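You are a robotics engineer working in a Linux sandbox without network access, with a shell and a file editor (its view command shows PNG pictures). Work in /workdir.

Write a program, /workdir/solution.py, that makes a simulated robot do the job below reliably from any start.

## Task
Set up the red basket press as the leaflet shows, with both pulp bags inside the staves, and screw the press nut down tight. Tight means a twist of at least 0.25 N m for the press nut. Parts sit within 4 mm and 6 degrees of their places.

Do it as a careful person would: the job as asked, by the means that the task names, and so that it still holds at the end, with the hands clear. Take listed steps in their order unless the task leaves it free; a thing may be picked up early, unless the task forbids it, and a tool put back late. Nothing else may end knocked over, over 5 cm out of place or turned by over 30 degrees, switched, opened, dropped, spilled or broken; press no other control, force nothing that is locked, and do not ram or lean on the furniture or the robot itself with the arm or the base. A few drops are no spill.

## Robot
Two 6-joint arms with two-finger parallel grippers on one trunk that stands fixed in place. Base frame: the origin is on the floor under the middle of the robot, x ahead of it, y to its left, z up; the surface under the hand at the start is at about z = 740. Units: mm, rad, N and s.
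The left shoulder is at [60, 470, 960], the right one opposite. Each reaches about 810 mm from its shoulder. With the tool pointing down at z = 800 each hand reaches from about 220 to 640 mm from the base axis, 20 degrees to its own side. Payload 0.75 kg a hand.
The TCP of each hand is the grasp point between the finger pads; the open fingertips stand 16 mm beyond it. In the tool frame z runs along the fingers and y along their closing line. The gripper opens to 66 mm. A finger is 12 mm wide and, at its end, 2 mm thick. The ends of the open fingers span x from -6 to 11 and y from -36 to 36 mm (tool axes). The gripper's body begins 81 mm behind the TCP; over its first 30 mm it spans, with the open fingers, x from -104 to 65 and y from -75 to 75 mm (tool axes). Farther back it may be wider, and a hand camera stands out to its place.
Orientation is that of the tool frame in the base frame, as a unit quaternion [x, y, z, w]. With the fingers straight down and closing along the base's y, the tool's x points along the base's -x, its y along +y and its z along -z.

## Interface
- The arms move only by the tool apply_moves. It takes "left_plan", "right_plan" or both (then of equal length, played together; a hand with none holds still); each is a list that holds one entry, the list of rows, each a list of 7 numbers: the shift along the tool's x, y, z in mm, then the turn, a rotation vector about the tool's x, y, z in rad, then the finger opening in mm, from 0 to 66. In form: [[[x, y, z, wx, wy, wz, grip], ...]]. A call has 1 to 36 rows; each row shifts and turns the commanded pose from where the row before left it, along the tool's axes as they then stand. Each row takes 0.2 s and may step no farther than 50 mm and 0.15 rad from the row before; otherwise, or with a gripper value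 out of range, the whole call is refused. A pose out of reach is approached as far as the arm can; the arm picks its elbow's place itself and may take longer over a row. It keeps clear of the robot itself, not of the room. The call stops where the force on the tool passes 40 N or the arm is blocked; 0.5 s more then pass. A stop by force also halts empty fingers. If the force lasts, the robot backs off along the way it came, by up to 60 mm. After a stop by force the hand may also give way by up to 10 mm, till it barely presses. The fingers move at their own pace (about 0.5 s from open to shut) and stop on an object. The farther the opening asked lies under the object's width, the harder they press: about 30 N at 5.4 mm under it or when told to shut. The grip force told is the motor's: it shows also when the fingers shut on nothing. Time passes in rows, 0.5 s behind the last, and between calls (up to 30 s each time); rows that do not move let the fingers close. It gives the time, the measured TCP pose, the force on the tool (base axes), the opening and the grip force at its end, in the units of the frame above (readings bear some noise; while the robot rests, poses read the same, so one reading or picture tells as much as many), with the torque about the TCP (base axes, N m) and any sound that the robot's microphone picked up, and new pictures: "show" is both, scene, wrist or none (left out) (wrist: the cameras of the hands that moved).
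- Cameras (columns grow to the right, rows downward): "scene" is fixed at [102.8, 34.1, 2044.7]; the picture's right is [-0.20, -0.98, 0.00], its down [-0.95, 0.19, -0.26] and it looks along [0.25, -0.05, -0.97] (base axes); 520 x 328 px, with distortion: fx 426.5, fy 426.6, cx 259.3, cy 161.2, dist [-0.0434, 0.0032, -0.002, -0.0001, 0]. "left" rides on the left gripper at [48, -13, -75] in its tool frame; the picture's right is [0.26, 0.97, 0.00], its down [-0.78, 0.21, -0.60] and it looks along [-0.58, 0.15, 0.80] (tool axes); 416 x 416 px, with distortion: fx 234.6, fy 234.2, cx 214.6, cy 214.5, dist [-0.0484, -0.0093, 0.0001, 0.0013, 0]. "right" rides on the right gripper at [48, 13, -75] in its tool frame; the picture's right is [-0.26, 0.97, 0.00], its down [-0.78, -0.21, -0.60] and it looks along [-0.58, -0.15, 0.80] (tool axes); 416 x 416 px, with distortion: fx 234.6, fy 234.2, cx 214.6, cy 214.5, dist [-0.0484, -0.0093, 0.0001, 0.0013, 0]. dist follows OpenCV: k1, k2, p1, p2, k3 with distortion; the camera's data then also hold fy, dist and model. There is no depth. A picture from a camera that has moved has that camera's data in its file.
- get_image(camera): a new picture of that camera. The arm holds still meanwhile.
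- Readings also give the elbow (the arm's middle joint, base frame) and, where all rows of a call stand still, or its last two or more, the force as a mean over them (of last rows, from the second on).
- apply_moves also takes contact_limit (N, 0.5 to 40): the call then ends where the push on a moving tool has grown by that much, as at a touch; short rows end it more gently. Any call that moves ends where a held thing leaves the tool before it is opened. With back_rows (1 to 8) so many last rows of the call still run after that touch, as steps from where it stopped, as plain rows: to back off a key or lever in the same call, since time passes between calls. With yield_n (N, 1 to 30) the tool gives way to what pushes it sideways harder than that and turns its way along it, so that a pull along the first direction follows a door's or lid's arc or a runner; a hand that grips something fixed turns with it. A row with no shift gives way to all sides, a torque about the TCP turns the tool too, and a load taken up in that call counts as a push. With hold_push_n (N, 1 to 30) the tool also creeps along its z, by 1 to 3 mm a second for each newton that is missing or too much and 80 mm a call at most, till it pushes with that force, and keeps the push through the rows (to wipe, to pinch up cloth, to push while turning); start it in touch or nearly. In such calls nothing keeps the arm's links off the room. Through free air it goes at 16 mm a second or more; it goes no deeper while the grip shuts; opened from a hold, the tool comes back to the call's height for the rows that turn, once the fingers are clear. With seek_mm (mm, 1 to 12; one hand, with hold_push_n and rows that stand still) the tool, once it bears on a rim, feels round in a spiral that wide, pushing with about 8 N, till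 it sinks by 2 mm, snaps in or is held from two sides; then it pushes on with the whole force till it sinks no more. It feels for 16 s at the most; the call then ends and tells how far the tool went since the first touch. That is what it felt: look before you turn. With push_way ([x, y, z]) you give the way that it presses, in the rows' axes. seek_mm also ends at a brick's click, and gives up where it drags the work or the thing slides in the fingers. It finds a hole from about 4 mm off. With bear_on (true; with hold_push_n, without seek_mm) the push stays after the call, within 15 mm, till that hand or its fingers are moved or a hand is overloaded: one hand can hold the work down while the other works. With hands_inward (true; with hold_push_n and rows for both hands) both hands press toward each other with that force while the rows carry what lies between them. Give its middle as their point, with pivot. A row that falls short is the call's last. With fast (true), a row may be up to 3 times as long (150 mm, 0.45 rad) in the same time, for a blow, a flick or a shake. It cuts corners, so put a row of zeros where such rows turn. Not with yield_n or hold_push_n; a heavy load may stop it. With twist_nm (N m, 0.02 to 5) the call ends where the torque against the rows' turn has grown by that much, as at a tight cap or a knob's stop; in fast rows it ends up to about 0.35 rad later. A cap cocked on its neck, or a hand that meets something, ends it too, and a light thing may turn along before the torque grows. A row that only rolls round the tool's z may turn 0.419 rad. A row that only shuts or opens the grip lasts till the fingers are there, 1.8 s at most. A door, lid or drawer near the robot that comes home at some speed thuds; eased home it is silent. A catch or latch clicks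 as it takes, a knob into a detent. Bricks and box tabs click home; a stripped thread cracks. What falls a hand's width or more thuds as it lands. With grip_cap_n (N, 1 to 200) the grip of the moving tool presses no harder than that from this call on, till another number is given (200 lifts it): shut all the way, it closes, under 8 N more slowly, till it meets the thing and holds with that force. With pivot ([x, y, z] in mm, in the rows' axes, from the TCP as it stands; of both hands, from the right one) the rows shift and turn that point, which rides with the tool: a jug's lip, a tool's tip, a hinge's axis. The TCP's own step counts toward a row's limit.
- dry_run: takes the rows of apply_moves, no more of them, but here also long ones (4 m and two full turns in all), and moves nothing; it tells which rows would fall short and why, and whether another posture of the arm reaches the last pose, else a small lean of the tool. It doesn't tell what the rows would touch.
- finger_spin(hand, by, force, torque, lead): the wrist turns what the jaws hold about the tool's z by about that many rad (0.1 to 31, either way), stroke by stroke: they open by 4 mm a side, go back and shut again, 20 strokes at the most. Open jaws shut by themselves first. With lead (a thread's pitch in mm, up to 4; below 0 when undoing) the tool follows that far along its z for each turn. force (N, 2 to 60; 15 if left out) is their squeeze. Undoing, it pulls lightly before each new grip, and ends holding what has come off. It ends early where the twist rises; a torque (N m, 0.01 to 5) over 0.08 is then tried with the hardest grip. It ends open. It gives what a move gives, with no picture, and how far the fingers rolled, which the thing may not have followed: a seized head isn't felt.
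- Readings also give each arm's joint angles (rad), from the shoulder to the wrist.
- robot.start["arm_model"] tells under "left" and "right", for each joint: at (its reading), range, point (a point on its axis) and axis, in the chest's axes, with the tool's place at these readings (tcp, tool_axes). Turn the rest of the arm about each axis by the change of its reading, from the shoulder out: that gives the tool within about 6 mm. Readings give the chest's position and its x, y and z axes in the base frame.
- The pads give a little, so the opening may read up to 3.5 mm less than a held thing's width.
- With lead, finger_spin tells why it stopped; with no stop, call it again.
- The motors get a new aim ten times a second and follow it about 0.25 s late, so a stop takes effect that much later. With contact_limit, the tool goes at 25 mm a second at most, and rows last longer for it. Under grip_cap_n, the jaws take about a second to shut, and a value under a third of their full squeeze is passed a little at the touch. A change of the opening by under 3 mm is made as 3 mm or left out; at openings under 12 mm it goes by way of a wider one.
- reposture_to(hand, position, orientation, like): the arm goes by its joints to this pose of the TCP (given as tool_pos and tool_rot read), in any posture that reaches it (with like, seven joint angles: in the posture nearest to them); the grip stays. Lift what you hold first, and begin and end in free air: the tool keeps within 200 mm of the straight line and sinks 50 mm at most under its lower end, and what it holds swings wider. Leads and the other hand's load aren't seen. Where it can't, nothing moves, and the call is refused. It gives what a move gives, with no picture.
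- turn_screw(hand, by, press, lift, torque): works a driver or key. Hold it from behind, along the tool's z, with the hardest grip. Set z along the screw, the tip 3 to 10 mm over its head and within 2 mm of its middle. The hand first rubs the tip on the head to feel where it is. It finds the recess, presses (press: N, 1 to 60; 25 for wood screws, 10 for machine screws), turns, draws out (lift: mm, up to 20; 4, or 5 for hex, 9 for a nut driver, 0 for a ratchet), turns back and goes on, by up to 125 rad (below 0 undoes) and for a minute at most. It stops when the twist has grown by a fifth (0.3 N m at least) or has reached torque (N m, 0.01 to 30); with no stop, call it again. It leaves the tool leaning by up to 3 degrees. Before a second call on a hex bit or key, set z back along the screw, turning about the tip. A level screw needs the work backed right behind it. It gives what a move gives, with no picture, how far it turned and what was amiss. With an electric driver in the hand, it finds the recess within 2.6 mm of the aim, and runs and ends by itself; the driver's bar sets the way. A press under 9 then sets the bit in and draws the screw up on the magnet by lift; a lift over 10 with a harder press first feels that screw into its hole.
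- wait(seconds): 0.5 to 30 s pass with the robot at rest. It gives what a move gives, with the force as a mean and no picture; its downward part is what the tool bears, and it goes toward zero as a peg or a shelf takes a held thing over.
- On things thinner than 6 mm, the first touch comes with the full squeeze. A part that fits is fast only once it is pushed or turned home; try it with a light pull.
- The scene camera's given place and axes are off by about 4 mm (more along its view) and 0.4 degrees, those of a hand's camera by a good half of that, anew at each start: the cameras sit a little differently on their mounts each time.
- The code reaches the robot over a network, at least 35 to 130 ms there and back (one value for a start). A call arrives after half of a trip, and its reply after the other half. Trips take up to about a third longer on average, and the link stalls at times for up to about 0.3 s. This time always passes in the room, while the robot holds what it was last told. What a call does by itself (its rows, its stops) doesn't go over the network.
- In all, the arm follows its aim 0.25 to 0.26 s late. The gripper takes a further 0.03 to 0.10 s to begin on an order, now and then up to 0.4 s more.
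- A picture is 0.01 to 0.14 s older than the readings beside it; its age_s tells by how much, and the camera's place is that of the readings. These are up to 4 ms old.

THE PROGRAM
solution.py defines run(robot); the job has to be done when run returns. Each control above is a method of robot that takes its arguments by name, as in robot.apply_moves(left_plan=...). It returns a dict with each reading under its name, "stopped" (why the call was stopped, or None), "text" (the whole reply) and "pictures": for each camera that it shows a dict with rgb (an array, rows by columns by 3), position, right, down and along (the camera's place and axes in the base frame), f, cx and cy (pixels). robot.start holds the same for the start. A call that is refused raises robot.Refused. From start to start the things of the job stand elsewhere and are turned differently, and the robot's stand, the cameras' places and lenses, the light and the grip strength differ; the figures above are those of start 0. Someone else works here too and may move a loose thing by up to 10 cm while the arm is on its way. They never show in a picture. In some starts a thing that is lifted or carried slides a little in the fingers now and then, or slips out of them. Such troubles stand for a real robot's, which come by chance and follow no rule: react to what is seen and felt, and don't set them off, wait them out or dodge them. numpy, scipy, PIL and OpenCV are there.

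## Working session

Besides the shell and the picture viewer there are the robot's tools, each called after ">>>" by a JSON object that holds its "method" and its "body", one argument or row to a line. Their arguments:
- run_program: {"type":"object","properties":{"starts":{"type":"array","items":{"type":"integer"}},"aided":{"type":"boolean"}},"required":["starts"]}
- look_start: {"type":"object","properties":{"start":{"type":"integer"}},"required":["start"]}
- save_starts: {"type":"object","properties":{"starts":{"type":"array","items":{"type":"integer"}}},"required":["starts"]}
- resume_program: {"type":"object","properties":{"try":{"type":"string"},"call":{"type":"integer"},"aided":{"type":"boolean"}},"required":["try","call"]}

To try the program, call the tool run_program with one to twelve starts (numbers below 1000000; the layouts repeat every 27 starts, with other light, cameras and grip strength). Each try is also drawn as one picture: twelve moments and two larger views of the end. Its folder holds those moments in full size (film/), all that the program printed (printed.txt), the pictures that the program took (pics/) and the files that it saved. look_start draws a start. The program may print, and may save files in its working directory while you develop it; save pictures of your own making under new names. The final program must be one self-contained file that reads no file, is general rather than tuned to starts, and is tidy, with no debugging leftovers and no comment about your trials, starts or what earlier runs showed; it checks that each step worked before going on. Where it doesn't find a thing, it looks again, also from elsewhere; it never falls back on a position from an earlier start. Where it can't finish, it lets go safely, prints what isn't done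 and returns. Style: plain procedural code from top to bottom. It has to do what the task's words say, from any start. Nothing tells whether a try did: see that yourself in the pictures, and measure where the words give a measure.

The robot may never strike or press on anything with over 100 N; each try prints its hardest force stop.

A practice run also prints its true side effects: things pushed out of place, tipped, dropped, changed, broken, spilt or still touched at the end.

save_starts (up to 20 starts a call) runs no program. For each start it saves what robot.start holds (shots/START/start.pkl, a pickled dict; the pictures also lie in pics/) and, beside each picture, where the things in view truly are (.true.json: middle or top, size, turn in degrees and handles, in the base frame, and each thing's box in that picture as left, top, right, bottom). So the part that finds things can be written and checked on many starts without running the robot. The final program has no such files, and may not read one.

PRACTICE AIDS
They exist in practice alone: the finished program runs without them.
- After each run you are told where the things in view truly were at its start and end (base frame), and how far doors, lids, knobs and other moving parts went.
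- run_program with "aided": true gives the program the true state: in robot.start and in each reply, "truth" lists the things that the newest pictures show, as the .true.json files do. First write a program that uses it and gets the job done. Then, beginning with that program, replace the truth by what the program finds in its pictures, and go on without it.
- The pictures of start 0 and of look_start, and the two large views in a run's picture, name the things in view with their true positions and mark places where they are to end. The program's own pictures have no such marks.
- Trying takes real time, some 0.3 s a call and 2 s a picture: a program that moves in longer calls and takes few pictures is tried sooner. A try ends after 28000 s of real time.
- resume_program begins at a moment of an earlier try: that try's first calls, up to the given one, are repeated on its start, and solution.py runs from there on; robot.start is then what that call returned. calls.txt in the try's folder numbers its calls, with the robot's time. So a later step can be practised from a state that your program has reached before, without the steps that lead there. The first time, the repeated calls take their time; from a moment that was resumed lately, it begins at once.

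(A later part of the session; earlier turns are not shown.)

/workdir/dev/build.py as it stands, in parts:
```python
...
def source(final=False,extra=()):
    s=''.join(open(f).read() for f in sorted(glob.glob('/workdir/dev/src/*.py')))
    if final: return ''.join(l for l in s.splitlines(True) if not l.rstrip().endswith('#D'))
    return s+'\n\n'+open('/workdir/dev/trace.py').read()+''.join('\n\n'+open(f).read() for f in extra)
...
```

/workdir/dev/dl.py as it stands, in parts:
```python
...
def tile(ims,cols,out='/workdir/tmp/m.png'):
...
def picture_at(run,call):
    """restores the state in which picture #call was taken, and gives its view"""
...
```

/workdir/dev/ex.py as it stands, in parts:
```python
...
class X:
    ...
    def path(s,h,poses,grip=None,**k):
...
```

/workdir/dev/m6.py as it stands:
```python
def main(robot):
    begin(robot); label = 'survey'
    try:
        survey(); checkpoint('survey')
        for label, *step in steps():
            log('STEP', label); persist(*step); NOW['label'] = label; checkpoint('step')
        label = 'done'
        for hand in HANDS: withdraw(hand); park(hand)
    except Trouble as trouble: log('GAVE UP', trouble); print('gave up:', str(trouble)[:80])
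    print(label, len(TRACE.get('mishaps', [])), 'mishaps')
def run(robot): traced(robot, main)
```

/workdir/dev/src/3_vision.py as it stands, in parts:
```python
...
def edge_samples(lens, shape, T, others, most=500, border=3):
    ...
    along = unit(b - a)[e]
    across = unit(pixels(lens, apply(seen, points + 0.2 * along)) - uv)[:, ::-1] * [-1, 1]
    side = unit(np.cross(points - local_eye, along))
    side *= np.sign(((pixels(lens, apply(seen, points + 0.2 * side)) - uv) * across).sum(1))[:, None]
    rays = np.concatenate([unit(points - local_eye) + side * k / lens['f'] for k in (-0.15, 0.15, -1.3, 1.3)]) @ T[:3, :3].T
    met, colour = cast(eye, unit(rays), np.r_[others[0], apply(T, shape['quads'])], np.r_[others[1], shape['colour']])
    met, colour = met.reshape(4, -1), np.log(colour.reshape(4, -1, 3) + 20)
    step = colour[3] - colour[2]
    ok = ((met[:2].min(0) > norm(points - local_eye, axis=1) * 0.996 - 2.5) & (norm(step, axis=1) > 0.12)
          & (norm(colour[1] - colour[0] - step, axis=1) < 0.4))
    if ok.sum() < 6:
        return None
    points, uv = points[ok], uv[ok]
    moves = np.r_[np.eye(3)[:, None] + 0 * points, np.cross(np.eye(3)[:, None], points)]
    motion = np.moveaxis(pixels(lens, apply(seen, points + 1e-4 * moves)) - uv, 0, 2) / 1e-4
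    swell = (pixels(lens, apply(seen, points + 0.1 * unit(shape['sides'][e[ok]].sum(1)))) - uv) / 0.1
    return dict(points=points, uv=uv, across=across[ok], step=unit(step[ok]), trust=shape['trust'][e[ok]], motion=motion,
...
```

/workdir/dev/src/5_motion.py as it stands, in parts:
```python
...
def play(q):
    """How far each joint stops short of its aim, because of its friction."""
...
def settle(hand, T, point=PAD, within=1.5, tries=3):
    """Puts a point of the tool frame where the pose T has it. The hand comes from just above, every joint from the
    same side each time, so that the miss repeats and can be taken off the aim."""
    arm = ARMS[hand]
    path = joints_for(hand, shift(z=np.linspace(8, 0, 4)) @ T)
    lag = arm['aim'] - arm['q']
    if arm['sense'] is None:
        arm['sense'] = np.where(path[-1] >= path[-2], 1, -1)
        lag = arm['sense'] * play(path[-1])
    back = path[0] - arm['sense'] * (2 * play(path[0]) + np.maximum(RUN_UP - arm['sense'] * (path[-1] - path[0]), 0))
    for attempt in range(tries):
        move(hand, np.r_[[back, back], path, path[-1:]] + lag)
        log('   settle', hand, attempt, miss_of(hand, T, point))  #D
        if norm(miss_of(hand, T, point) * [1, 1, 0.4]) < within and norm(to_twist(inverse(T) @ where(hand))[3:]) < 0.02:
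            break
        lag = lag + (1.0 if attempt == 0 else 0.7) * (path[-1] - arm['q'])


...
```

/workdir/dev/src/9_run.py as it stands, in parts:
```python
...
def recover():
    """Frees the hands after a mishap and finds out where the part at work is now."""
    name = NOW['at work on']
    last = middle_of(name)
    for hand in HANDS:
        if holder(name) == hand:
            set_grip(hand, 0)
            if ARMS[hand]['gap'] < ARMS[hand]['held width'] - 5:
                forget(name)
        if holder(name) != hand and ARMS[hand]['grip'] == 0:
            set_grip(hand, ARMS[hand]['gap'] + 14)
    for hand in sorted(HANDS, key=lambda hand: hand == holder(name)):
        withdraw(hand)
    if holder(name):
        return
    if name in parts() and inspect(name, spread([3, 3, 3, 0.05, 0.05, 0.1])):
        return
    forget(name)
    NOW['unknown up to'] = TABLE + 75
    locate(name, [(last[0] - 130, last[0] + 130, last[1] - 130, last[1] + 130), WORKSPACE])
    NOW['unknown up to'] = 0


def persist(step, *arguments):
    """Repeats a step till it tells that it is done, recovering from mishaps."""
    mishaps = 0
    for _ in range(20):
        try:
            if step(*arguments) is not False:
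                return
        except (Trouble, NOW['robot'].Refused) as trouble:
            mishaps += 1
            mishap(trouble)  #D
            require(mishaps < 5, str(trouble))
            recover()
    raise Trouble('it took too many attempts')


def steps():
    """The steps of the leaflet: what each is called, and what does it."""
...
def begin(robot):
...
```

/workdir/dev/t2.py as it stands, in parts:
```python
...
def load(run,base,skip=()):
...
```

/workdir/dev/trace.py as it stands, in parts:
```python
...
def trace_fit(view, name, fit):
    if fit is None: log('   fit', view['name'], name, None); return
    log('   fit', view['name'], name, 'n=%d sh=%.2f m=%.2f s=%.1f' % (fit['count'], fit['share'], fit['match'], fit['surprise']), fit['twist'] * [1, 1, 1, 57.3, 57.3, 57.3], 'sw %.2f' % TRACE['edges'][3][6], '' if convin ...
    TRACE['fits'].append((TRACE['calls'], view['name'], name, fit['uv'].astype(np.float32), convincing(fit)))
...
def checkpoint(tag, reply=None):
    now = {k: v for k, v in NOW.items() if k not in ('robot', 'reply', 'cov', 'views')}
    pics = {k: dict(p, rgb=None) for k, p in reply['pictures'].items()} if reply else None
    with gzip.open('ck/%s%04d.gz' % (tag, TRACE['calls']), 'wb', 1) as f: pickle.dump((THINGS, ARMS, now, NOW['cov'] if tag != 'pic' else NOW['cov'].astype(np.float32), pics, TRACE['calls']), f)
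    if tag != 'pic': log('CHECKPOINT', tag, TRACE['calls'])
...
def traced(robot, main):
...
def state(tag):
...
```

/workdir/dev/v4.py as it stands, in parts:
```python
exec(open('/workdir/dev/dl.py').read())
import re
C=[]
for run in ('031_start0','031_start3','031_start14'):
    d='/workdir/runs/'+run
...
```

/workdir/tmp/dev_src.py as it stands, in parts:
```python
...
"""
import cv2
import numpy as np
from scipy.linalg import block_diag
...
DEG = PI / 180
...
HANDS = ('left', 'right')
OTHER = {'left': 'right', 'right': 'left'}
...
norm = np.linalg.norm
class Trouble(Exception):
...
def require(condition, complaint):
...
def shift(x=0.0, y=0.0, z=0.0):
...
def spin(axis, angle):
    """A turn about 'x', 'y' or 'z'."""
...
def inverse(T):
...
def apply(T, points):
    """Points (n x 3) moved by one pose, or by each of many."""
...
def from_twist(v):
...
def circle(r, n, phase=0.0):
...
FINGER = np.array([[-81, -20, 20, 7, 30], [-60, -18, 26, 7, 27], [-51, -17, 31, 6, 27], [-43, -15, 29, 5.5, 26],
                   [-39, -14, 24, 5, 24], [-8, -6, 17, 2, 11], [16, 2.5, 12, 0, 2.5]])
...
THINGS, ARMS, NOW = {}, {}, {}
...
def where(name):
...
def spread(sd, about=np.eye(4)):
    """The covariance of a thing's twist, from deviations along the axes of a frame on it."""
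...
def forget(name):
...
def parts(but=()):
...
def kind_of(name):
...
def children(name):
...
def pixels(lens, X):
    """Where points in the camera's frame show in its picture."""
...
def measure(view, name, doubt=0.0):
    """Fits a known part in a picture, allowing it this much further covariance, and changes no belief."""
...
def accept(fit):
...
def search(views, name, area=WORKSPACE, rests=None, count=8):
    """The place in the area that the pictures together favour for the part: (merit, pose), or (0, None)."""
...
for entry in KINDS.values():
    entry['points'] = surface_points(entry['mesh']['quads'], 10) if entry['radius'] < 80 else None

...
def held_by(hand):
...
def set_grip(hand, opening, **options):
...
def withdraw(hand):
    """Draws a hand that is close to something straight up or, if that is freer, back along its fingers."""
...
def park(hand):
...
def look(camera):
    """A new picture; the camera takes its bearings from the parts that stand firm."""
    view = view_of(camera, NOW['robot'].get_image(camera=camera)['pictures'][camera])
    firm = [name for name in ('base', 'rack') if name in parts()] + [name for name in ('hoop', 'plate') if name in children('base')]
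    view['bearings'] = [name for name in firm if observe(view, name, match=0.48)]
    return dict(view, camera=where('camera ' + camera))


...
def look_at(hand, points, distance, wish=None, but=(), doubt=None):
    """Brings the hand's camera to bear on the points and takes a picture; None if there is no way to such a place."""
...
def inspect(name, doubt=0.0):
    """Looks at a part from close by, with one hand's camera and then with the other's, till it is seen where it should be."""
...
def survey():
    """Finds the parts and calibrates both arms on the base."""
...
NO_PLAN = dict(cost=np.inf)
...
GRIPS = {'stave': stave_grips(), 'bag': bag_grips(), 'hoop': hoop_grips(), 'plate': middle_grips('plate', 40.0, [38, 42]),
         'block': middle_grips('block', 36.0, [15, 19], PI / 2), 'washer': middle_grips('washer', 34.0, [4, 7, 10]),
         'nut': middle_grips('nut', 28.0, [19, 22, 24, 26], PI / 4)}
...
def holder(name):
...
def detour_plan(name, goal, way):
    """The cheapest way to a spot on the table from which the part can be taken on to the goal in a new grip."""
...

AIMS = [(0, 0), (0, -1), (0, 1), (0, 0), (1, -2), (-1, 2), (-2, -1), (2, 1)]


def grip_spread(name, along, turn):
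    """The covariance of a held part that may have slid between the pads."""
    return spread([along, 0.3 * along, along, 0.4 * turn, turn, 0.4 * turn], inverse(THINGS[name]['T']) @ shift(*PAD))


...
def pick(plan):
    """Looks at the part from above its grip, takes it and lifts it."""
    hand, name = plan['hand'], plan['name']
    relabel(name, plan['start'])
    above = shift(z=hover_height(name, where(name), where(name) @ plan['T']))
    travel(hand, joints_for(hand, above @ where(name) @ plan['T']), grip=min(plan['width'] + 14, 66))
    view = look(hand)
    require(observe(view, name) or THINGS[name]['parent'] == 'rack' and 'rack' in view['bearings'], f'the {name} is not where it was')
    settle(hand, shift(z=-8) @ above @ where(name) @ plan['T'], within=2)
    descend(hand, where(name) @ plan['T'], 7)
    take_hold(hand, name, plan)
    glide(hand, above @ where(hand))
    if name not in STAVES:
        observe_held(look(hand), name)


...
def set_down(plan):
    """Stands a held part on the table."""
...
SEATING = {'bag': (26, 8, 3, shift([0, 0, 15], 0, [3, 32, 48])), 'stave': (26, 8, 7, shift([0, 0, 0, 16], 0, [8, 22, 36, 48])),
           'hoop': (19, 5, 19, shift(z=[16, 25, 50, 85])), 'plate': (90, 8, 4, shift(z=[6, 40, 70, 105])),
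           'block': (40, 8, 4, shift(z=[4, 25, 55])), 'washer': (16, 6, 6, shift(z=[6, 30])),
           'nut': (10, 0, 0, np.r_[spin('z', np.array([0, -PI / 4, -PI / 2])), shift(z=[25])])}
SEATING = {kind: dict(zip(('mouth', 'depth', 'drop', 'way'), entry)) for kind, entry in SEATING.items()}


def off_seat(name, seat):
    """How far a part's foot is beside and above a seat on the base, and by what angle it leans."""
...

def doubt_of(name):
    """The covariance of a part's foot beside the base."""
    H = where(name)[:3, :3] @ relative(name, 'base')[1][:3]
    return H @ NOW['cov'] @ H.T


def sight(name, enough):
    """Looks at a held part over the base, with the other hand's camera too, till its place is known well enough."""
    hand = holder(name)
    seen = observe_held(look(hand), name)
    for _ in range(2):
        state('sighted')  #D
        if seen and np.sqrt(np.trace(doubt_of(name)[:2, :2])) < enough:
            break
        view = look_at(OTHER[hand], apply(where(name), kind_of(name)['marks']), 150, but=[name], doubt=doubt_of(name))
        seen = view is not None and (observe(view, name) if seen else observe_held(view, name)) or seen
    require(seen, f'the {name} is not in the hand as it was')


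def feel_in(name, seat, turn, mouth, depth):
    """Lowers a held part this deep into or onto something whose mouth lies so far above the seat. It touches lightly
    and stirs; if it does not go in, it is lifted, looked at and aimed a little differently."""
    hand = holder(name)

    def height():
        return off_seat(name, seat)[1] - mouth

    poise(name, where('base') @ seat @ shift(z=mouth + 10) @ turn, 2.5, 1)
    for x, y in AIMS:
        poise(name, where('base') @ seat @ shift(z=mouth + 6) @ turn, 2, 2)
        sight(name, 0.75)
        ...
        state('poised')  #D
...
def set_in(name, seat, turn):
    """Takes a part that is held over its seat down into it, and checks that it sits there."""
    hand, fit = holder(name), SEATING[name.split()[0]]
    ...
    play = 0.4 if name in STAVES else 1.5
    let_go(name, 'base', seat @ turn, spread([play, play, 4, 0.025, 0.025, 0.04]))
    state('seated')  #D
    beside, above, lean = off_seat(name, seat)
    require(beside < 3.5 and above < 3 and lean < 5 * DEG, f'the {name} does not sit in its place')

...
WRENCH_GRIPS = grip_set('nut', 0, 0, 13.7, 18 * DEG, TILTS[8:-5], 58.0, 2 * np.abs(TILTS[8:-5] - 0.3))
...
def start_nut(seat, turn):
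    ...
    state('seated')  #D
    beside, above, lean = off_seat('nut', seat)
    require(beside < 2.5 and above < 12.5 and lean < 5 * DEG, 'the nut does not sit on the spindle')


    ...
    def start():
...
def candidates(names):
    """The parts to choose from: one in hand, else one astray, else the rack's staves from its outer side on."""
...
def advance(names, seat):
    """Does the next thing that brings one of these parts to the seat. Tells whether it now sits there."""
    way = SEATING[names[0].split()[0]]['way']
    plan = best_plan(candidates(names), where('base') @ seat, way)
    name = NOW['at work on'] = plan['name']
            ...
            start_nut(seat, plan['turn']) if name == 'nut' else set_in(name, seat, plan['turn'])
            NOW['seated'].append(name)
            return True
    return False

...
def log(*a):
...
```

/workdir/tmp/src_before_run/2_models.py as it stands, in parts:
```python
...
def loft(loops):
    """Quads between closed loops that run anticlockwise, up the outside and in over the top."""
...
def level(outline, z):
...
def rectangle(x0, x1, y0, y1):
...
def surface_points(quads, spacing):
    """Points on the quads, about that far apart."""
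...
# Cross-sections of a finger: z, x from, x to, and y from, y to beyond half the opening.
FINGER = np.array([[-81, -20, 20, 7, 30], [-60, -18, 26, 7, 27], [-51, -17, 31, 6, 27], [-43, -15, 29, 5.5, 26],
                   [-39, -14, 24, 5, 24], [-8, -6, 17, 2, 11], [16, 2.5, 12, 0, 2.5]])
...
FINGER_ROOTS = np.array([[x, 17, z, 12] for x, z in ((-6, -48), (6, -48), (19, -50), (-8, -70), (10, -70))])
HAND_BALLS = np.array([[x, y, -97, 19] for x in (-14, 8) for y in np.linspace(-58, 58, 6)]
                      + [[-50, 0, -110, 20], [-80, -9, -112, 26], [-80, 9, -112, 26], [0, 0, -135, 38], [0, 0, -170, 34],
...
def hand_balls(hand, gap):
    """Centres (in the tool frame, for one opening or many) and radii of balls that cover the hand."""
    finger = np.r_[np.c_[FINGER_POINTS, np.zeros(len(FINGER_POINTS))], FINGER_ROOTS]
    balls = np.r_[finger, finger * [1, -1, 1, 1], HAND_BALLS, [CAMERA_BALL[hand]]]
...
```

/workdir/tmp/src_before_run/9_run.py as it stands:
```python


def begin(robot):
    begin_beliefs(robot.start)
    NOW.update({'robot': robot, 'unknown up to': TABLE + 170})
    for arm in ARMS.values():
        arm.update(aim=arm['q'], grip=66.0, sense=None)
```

```bash
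cd /workdir; export OMP_NUM_THREADS=1 OPENBLAS_NUM_THREADS=1; cat > dev/f1.py <<'EOF'
exec(open('/workdir/dev/dl.py').read())
ims=[]
for run,call in [('031_start14',335),('031_start14',223),('031_start3',505),('031_start0',126),('031_start0',516),('031_start0',730)]:
    v=picture_at(run,call); h=OTHER[v['name']]; g=ARMS[h]['gap']
    T=inverse(v['camera'])@where(h)
    eye=apply(inverse(T),[0,0,0]); s=np.sign(eye[1])
    print(run,call,h,g,eye.round())
    # rectify on the plane y = s*(g/2+15)
    X,Z=np.meshgrid(np.arange(-55,55,.25),np.arange(-100,25,.25))
    y=s*(g/2+np.interp(Z,[-81,-39,-8,16],[7,5,2,0]))
    uv=pixels(v,apply(T,np.stack([X,y,Z],-1).reshape(-1,3))).reshape(X.shape+(2,)).astype(np.float32)
    im=cv2.remap(v['rgb'],uv[...,0],uv[...,1],cv2.INTER_CUBIC); im=(255*(im/255).clip(0,1)**.55).astype(np.uint8)
    for c in (1,2):
        p=np.c_[(FINGER[:,c]+55)*4,(FINGER[:,0]+100)*4].astype(np.int32); cv2.polylines(im,[p],False,(0,255,0),1)
    for x in range(-50,51,10):
        for z in range(-90,21,10): cv2.circle(im,((x+55)*4,(z+100)*4),1,(255,255,0) if x else (255,0,0),-1)
    cv2.putText(im,'%s %d %s'%(run[4:],call,eye.round()),(4,14),0,.45,(255,255,0),1,cv2.LINE_AA); ims.append(im)
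tile(ims,3)
EOF
python dev/f1.py
```

```text
031_start14 335 right 8.8 [ -7. 197. -64.]
031_start14 223 right 8.8 [ 18. 173.   5.]
031_start3 505 right 16.8 [  3. 181.  37.]
031_start0 126 left 31.0 [ -48. -152.   73.]
031_start0 516 right 9.0 [ 118. -145.  -52.]
031_start0 730 right 9.0 [ 100. -122.  -22.]
```

View /workdir/tmp/m.png

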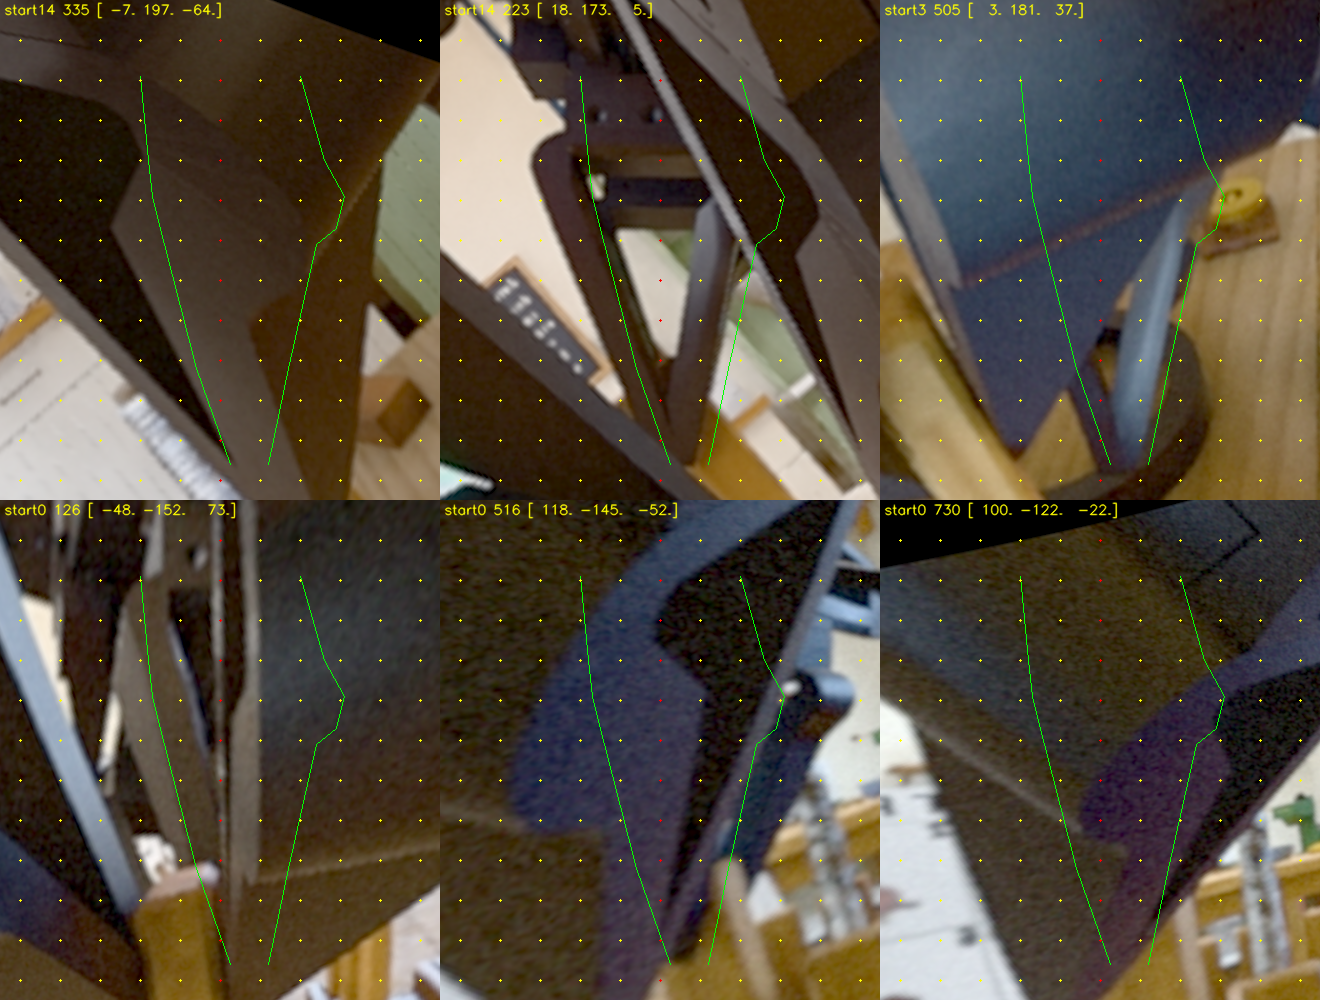

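```bash
cd /workdir; export OMP_NUM_THREADS=1 OPENBLAS_NUM_THREADS=1; cat dev/p1.py; python - <<'EOF'
import re,numpy as np,glob
L=[];M=[]
for f in glob.glob('/workdir/runs/031*/log.txt'):
    lines=open(f).read().split('\n')
    for a,b in zip(lines,lines[1:]):
        if b.startswith('   settle'):
            m=re.search(r'lag \[([^\]]*)\]',a)
            if m:
                L.append([float(x) for x in m.group(1).split()]); M.append([int(b.split()[2])]+[float(x) for x in re.search(r'\[([^\]]*)\]',b).group(1).split()])
L=np.array(L);M=np.array(M);np.set_printoptions(precision=1,suppress=True)
print(len(L));print(np.percentile(np.abs(L),[10,50,90,97,99,100],axis=0))
for k in range(4):
    m=M[M[:,0]==k]; print(k,len(m),np.percentile(np.hypot(m[:,1],m[:,2]),[25,50,75,90,99]),np.percentile(m[:,3],[1,10,50,90,99]))
EOF
```

```text
"""offline planning of the whole job on a survey checkpoint"""
exec(open('/workdir/dev/dl.py').read())
def offline(run):
    restore(glob.glob(run+'/ck/end*.gz')[0]); NOW.update({'unknown up to':0,'seated':[]}); out=[]
    t0=time.time()
    for label,step,*a in steps():
        if not a: 
            try:
                put('nut','base',shift(z=185),np.eye(6))
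                h,g,y=turning_plan(GRIPS['nut'], variants('nut', True), [10, 15, -15, -45, -70, -95]) if step is screw_down else turning_plan(WRENCH_GRIPS, variants('nut'), [0, 0, -21, -21])
                out.append('%s%d'%(h[0],np.arccos(-g[2,2])/DEG))
            except Trouble as e: out.append('TURN!')
            continue
        names,seat=a; k=names[0].split()[0]
        if names[0] not in THINGS: out.append(k+'?'); continue
        try: p=best_plan(candidates(names),where('base')@seat,SEATING[k]['way'])
        except Trouble: out.append(k+':NONE'); p=dict(name=candidates(names)[0])
        else: out.append(('' if k=='stave' else k+':')+p['hand'][0]+('H' if 'take' in p else 'T' if 'spot' in p else '')+'%.0f'%p['cost'])
        put(p['name'],'base',seat,np.eye(6)); NOW['seated'].append(p['name'])
    print(run.split('/')[-1],' '.join(out),'%.0fs'%(time.time()-t0),flush=True)
for r in sys.argv[1:]: offline('/workdir/runs/'+r)
583
[[ 0.7  4.7  1.6  0.7  1.   1.2]
 [ 3.9 12.9  6.6  3.5  4.1  5.5]
 [ 8.3 20.4 15.8  9.3 10.2 12.8]
 [13.2 27.7 21.3 16.5 15.5 18. ]
 [22.6 42.  23.  28.9 22.5 27.1]
 [31.2 47.  33.4 59.4 33.7 49.3]]
0 290 [1.  1.6 2.3 3.1 5.9] [-6.4 -2.9  0.1  3.4  9. ]
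1 157 [0.8 1.2 1.9 2.6 3.7] [-5.9 -2.3 -0.1  1.9  5.1]
2 74 [0.7 1.1 1.6 2.5 3.6] [-3.7 -1.9 -0.1  1.6  4.8]
3 62 [0.8 1.5 1.9 2.4 4. ] [-2.2 -1.4  0.   3.   7.2]
```

```bash
cd /workdir; export OMP_NUM_THREADS=1 OPENBLAS_NUM_THREADS=1; cp -r dev/src tmp/src_031; python - <<'EOF'
import re
def sub(f,a,b):
    s=open('/workdir/dev/src/'+f).read(); assert s.count(a)==1,(f,a,s.count(a)); open('/workdir/dev/src/'+f,'w').write(s.replace(a,b))
s=open('dev/src/2_models.py').read()
i=s.index('FINGER = np.array'); j=s.index('HAND_BALLS =')
s=s[:i]+'''FINGER = np.array([[-81, -24, 22, 7, 30], [-67, -26, 24, 7, 28], [-59, -32, 28, 7, 27], [-51, -28, 31, 6, 27],
                   [-39, -22.5, 24, 5, 24], [-8, -8.5, 17, 2, 11], [16, 1.5, 12, 0, 2.5]])
PAD = np.array([5.0, 0, 7])
FINGER_SKIN = loft([level(rectangle(*s[1:]), s[0]) for s in FINGER])
FINGER_POINTS = np.r_[surface_points(FINGER_SKIN[:16], 10), surface_points(FINGER_SKIN[16:], 6.5)]
'''+s[j:]
s=s.replace("finger = np.r_[np.c_[FINGER_POINTS, np.zeros(len(FINGER_POINTS))], FINGER_ROOTS]","finger = level(FINGER_POINTS, 0)")
open('dev/src/2_models.py','w').write(s)
sub('3_vision.py','met[:2].min(0) >','met[:2].max(0) >')
sub('5_motion.py',"        lag = lag + (1.0 if attempt == 0 else 0.7) * (path[-1] - arm['q'])","        most = play(path[-1]) + 0.012\n        lag = np.clip(lag + (1.0 if attempt == 0 else 0.7) * (path[-1] - arm['q']), -most, most)")
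EOF
python - <<'EOF'
exec(open('/workdir/dev/dl.py').read())
print(len(FINGER_POINTS), {k:len(g['T']) for k,g in GRIPS.items()}, len(WRENCH_GRIPS['T']))
EOF
(python dev/p1.py 030_start0 030_start3 030_start8 030_start11 030_start14 030_start16 > tmp/a.txt &  python dev/p1.py 030_start19 030_start2 030_start24 030_start25 030_start26 030_start13 > tmp/b.txt; wait); cat tmp/a.txt tmp/b.txt
```

```text
199 {'stave': 364, 'bag': 480, 'hoop': 52, 'plate': 40, 'block': 40, 'washer': 60, 'nut': 49} 13
030_start0 bag:r5 bag:l7 lH5 l1 l1 l2 lH4 lH4 lH4 r4 lH5 lH5 lH7 lH10 hoop:r1 plate:r0 block:r2 washer:r3 nut:r1 r40 r50 52s
030_start3 bag:r4 bag:l6 lH3 lH3 l1 lH4 lH5 l1 l0 l4 l2 l1 l0 l4 hoop:r2 plate:r1 block:r2 washer:r3 nut:r3 r50 l59 35s
030_start8 bag:l4 bag:l6 lH4 lH3 l2 l1 l0 l0 l1 lH6 lH5 l1 l0 lH9 hoop:r2 plate:r1 block:r2 washer? nut? r50 l59 32s
030_start11 bag:r4 bag:r9 lH4 l3 lH3 l1 l2 lH4 lH4 r5 l3 lH5 lH5 lH5 hoop:r1 plate:r0 block:r3 washer:r2 nut:r0 r29 r29 45s
030_start14 bag:r3 bag:r8 l5 lH3 l2 r1 lH4 lH4 r2 r0 lH5 lH5 r1 r2 hoop:r1 plate:r0 block:r1 washer:r2 nut? r15 r20 43s
030_start16 bag:r3 bag:rT14 lH7 lH5 l3 lH3 r1 lH4 lH4 lH4 r0 r1 lH5 lH7 hoop:r1 plate:r0 block:r1 washer:r2 nut:r0 r29 r29 52s
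030_start19 bag:l3 bag:l7 l4 lH4 l1 l1 l0 l0 l0 l0 l0 l0 l0 l1 hoop:r3 plate:l0 block:r12 washer:r4 nut:rT10 l29 l35 34s
030_start2 bag:l5 bag:l6 l5 lH5 l1 l0 l0 l0 l4 lH6 l2 l15 lH20 l18 hoop:r3 plate:r3 block:r9 washer:r4 nut:rT10 l50 l59 38s
030_start24 bag:l6 bag:l6 l5 lH6 l1 l0 l0 l1 l5 lH4 l3 lT11 lT11 lT14 hoop:r3 plate:r2 block:r7 washer:r4 nut:r11 l50 l59 47s
030_start25 bag:l4 bag:NONE lH4 lH3 l1 l4 lH3 l1 l0 l4 l2 l1 l0 l4 hoop:r2 plate:r1 block:r2 washer:r3 nut:r2 r45 l59 43s
030_start26 bag:r3 bag:r10 lH7 l3 r3 lH4 r1 lH9 r4 r1 r1 r12 lT11 lH18 hoop:r1 plate:r0 block:NONE washer:r2 nut:r0 r29 r29 64s
030_start13 bag:NONE bag:rT17 stave:NONE lH5 lH4 lH5 l3 l2 l1 l2 r4 lH6 lH6 l12 hoop:r3 plate:r2 block:rT17 washer:r4 nut:NONE TURN! r59 214s
```

```bash
cd /workdir; export OMP_NUM_THREADS=1 OPENBLAS_NUM_THREADS=1; cat > dev/v5.py <<'EOF'
exec(open('/workdir/dev/dl.py').read())
run=sys.argv[1]; d='/workdir/runs/'+run; log_,fits=pickle.load(open(d+'/calls.pkl','rb'))
calls=sorted({(c,cam,n) for c,cam,n,uv,ok in fits if n.startswith('stave')})
R={}
for c,cam,n in calls:
    v=picture_at(run,c); par=THINGS[n]['parent']
    if par in HANDS:
        near=norm(where(n)[:2,3]-where('base')[:2,3])
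        kind=('own' if par==cam else 'other')+(' hover' if near<64 else ' approach' if near<85 else ' air'); doubt=grip_spread(name:=n,0.8,0.025)
    else: kind=par; doubt=0.0
    f=measure(v,n,doubt); T0=THINGS[n]['T']
    if f is None: R.setdefault(kind,[]).append((0,0,0,0)); continue
    THINGS[n]['T']=T0@from_twist(f['twist'])@shift(z=110)@spin('x',0.1)@spin('y',.1)@shift(z=-110); g=measure(v,n,doubt)
    THINGS[n]['T']=T0@from_twist(f['twist'])@shift(z=26); h=measure(v,n,doubt)
    R.setdefault(kind,[]).append((f['count'],f['match'],g['match'] if g and g['surprise']<30 else 0,h['match'] if h and h['surprise']<30 else 0))
for k,r in sorted(R.items()):
    r=np.array(r); print(run,k,len(r),'n',np.percentile(r[:,0],[0,50]),'match',np.percentile(r[:,1],[0,10,50,90]),'tilted',np.percentile(r[:,2],[50,90,100]),'raised',np.percentile(r[:,3],[50,90,100]))
EOF
(python dev/v5.py 031_start0 > tmp/a.txt & python dev/v5.py 031_start14 > tmp/b.txt; python dev/v5.py 031_start3 >> tmp/b.txt; wait); cat tmp/a.txt tmp/b.txt
```

```text
031_start0 base 22 n [43.  64.5] match [0.44 0.57 0.62 0.71] tilted [0.43 0.57 0.62] raised [0.41 0.56 0.62]
031_start0 other air 7 n [62. 77.] match [0.67 0.67 0.7  0.73] tilted [0.38 0.4  0.41] raised [0.52 0.58 0.58]
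031_start0 other approach 2 n [55. 69.] match [0.69 0.7  0.72 0.74] tilted [0.35 0.38 0.38] raised [0.51 0.54 0.55]
031_start0 other hover 38 n [11.  43.5] match [0.2  0.37 0.58 0.73] tilted [0.45 0.65 0.71] raised [0.49 0.61 0.68]
031_start0 own approach 16 n [ 77. 111.] match [0.56 0.58 0.66 0.71] tilted [0.28 0.38 0.42] raised [0.49 0.52 0.57]
031_start0 own hover 31 n [41. 74.] match [0.38 0.47 0.58 0.69] tilted [0.33 0.43 0.48] raised [0.43 0.55 0.58]
031_start0 rack 12 n [35. 64.] match [0.49 0.53 0.64 0.67] tilted [0.3  0.37 0.39] raised [0.46 0.52 0.55]
031_start14 base 14 n [38.  63.5] match [0.52 0.55 0.66 0.72] tilted [0.43 0.53 0.56] raised [0.41 0.5  0.61]
031_start14 other air 5 n [73. 83.] match [0.62 0.64 0.72 0.73] tilted [0.39 0.47 0.5 ] raised [0.53 0.57 0.59]
031_start14 other hover 30 n [12.  61.5] match [0.28 0.32 0.59 0.72] tilted [0.43 0.62 0.72] raised [0.48 0.62 0.7 ]
031_start14 own approach 17 n [ 93. 108.] match [0.56 0.59 0.65 0.74] tilted [0.25 0.32 0.38] raised [0.49 0.57 0.59]
031_start14 own hover 25 n [51. 82.] match [0.37 0.45 0.6  0.74] tilted [0.27 0.35 0.45] raised [0.43 0.55 0.58]
031_start14 rack 12 n [29.  72.5] match [0.53 0.55 0.59 0.71] tilted [0.32 0.4  0.46] raised [0.47 0.53 0.54]
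031_start3 base 17 n [41. 71.] match [0.37 0.49 0.64 0.71] tilted [0.42 0.5  0.54] raised [0.44 0.49 0.54]
031_start3 other air 4 n [75.  75.5] match [0.69 0.69 0.71 0.77] tilted [0.39 0.42 0.42] raised [0.51 0.56 0.58]
031_start3 other hover 10 n [35.  56.5] match [0.53 0.54 0.66 0.77] tilted [0.54 0.68 0.72] raised [0.5  0.6  0.62]
031_start3 own approach 18 n [ 80.  108.5] match [0.5  0.53 0.56 0.69] tilted [0.24 0.35 0.39] raised [0.46 0.53 0.58]
031_start3 own hover 16 n [59. 92.] match [0.48 0.53 0.62 0.7 ] tilted [0.27 0.43 0.47] raised [0.43 0.52 0.54]
031_start3 rack 12 n [31.  78.5] match [0.51 0.53 0.6  0.64] tilted [0.3  0.38 0.42] raised [0.42 0.5  0.5 ]
```

```bash
cd /workdir; export OMP_NUM_THREADS=1 OPENBLAS_NUM_THREADS=1; cat > dev/ed.py <<'EOF'
import re
def sub(f,a,b):
    import glob
    p=glob.glob('/workdir/dev/src/%s*'%f)[0]; s=open(p).read(); assert s.count(a)==1,(f,a,s.count(a)); open(p,'w').write(s.replace(a,b))
def redef(f,name,new):
    """replaces a whole top-level function"""
    import glob
    p=glob.glob('/workdir/dev/src/%s*'%f)[0]; s=open(p).read()
    m=re.search(r'^def %s\(.*?(?=^\S|\Z)'%name,s[:],re.S|re.M); i=m.start(); j=re.search(r'\n\n\n(?=\S)|\n*\Z',s[i:]).start()+i
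    open(p,'w').write(s[:i]+new.strip('\n')+s[j:] if new.strip() else s[:i]+s[j:].lstrip('\n'))
EOF
python - <<'EOF'
exec(open('/workdir/dev/ed.py').read())
redef('3','convincing','''
def convincing(fit):
    if fit is None:
        return False
    least = 0.47 if fit['name'].split()[0] in ('stave', 'base', 'rack') or THINGS[fit['name']]['parent'] == 'base' else 0.54
    return fit['count'] >= 20 and fit['match'] > least + 0.1 * (fit['count'] < 40) and fit['surprise'] < 30
''')
redef('3','observe','''
def observe(view, name, doubt=0.0):
    """Updates the beliefs from the part's edges, if they are where they should be."""
    fit = measure(view, name, doubt)
    if convincing(fit):
        accept(fit)
    return convincing(fit)
''')
sub('5',"observe(view, name, match=0.48)","observe(view, name)")
sub('5',"surface_points(entry['mesh']['quads'], 10) if entry['radius'] < 80 else None","surface_points(entry['mesh']['quads'], max(10, entry['radius'] / 8))")
sub('8',"AIMS = [(0, 0), (0, -1), (0, 1), (0, 0), (1, -2), (-1, 2), (-2, -1), (2, 1)]\n\n\n","")
sub('8',"spread([along, 0.3 * along, along, 0.4 * turn, turn, 0.4 * turn]","spread([along, 0.25, along, 0.012, turn, 0.012]")
redef('8','sight','''
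def sight(name, enough):
    """Looks at a held part over the base, with the other hand's camera too, till its place is known well enough."""
    hand = holder(name)
    observe(look(hand), name, grip_spread(name, 0.5, 0.015))
    for _ in range(2):
        state('sighted')  #D
        if np.sqrt(np.trace(doubt_of(name)[:2, :2])) < enough:
            break
        view = look_at(OTHER[hand], apply(where(name), kind_of(name)['marks']), 150, but=[name], doubt=doubt_of(name))
        if view:
            observe(view, name)
''')
sub('8',"    for x, y in AIMS:\n","    for x, y in islice(NOW['aims'], 3):\n")
sub('8',"SEATING = {kind: dict(zip(('mouth', 'depth', 'drop', 'way'), entry)) for kind, entry in SEATING.items()}\n",
"""SEATING = {kind: dict(zip(('mouth', 'depth', 'drop', 'way'), entry)) for kind, entry in SEATING.items()}
AIMS = [(0, 0), (0, -1), (0, 1), (0, 0), (1, -2.5), (-1, 2.5), (0, 0), (-2, -1), (2, 1), (0, 0), (0, 4), (0, -4), (-2.5, 2), (2.5, -2)]
""")
sub('8',"""spread([play, play, 4, 0.025, 0.025, 0.04]))
    state('seated')  #D
    beside, above, lean = off_seat(name, seat)
    require(beside < 3.5 and above < 3 and lean < 5 * DEG, f'the {name} does not sit in its place')""",
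"""spread([play, play, 0.5, 0.02, 0.02, 0.04]))
    state('seated')  #D
    beside, above, lean = off_seat(name, seat)
    require(beside < 4 and lean < 6 * DEG, f'the {name} does not sit in its place')""")
sub('1',"import cv2\n","from itertools import cycle, islice\n\nimport cv2\n")
sub('9',"    mishaps = 0\n","    mishaps, NOW['aims'] = 0, cycle(AIMS)\n")
sub('9',"for _ in range(20):","for _ in range(30):")
sub('9',"mishaps < 5","mishaps < 7")
sub('9',"""    if name in parts() and inspect(name, spread([3, 3, 3, 0.05, 0.05, 0.1])):
        return
""","""    name = 'rack' if THINGS[name]['parent'] == 'rack' else name
    if name in parts() and inspect(name, spread([3, 3, 3, 0.05, 0.05, 0.1])):
        return
""")
s=open('dev/src/9_run.py').read()
s+='''

def stand_back():
    """Sets down whatever is still held and takes both hands clear."""
    for hand in HANDS:
        name = held_by(hand)
        with suppress(Trouble, NOW['robot'].Refused):
            withdraw(hand)
            plan = detour_plan(name, None, None) if name else NO_PLAN
            if plan is not NO_PLAN:
                set_down(plan)
    for hand in HANDS:
        with suppress(Trouble, NOW['robot'].Refused):
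            set_grip(hand, max(ARMS[hand]['grip'], ARMS[hand]['gap'] + 10))
            for name in children(hand):
                forget(name)
            withdraw(hand)
            park(hand)


def run(robot):
    begin(robot)
    label = 'finding the parts'
    try:
        survey()
        checkpoint('survey')  #D
        for label, *step in steps():
            log('STEP', label)  #D
            persist(*step)
            checkpoint('step')  #D
        print('The press is set up and its nut is tight.')
    except (Trouble, robot.Refused) as trouble:
        log('GAVE UP', trouble)  #D
        print(f'Not done: {label} and all that follows, because {trouble}.')
    stand_back()
'''
open('dev/src/9_run.py','w').write(s)
sub('1',"from itertools","from contextlib import suppress\nfrom itertools")
open('dev/m6.py','w').write("main = run\ndef run(robot): traced(robot, main)\n")
EOF
sed -i "s/now = {k: v for k, v in NOW.items() if k not in ('robot', 'reply', 'cov', 'views')}/now = {k: v for k, v in NOW.items() if k not in ('robot', 'reply', 'cov', 'views', 'aims')}/" dev/trace.py
python dev/build.py dev/m6.py; python -c "import solution"
```

```text
2008 lines
```

```bash
cd /workdir; export OMP_NUM_THREADS=1 OPENBLAS_NUM_THREADS=1; python - <<'EOF'
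exec(open('/workdir/dev/ed.py').read())
sub('8',"""
    beside, above, lean = off_seat(name, seat)
    require(beside < 4 and lean < 6 * DEG, f'the {name} does not sit in its place')""","")
sub('8',"""
    beside, above, lean = off_seat('nut', seat)
    require(beside < 2.5 and above < 12.5 and lean < 5 * DEG, 'the nut does not sit on the spindle')""","")
sub('8','''def doubt_of(name):''','''def sits(name, seat):
    beside, above, lean = off_seat(name, seat)
    return not holder(name) and beside < 4 and abs(above) < (12.5 if name == 'nut' else 8) and lean < 6 * DEG


def doubt_of(name):''')
sub('8',"Takes a part that is held over its seat down into it, and checks that it sits there.","Takes a part that is held over its seat down into it and lets it go.")
sub('9',"""            NOW['seated'].append(name)
            return True
""","")
sub('9',"""    way = SEATING[names[0].split()[0]]['way']
""","""    for name in [name for name in candidates(names) if sits(name, seat)]:
        NOW['seated'].append(name)
        return True
    way = SEATING[names[0].split()[0]]['way']
""")
EOF
python dev/build.py dev/m6.py; python -c "import solution"
```

```text
2010 lines
```

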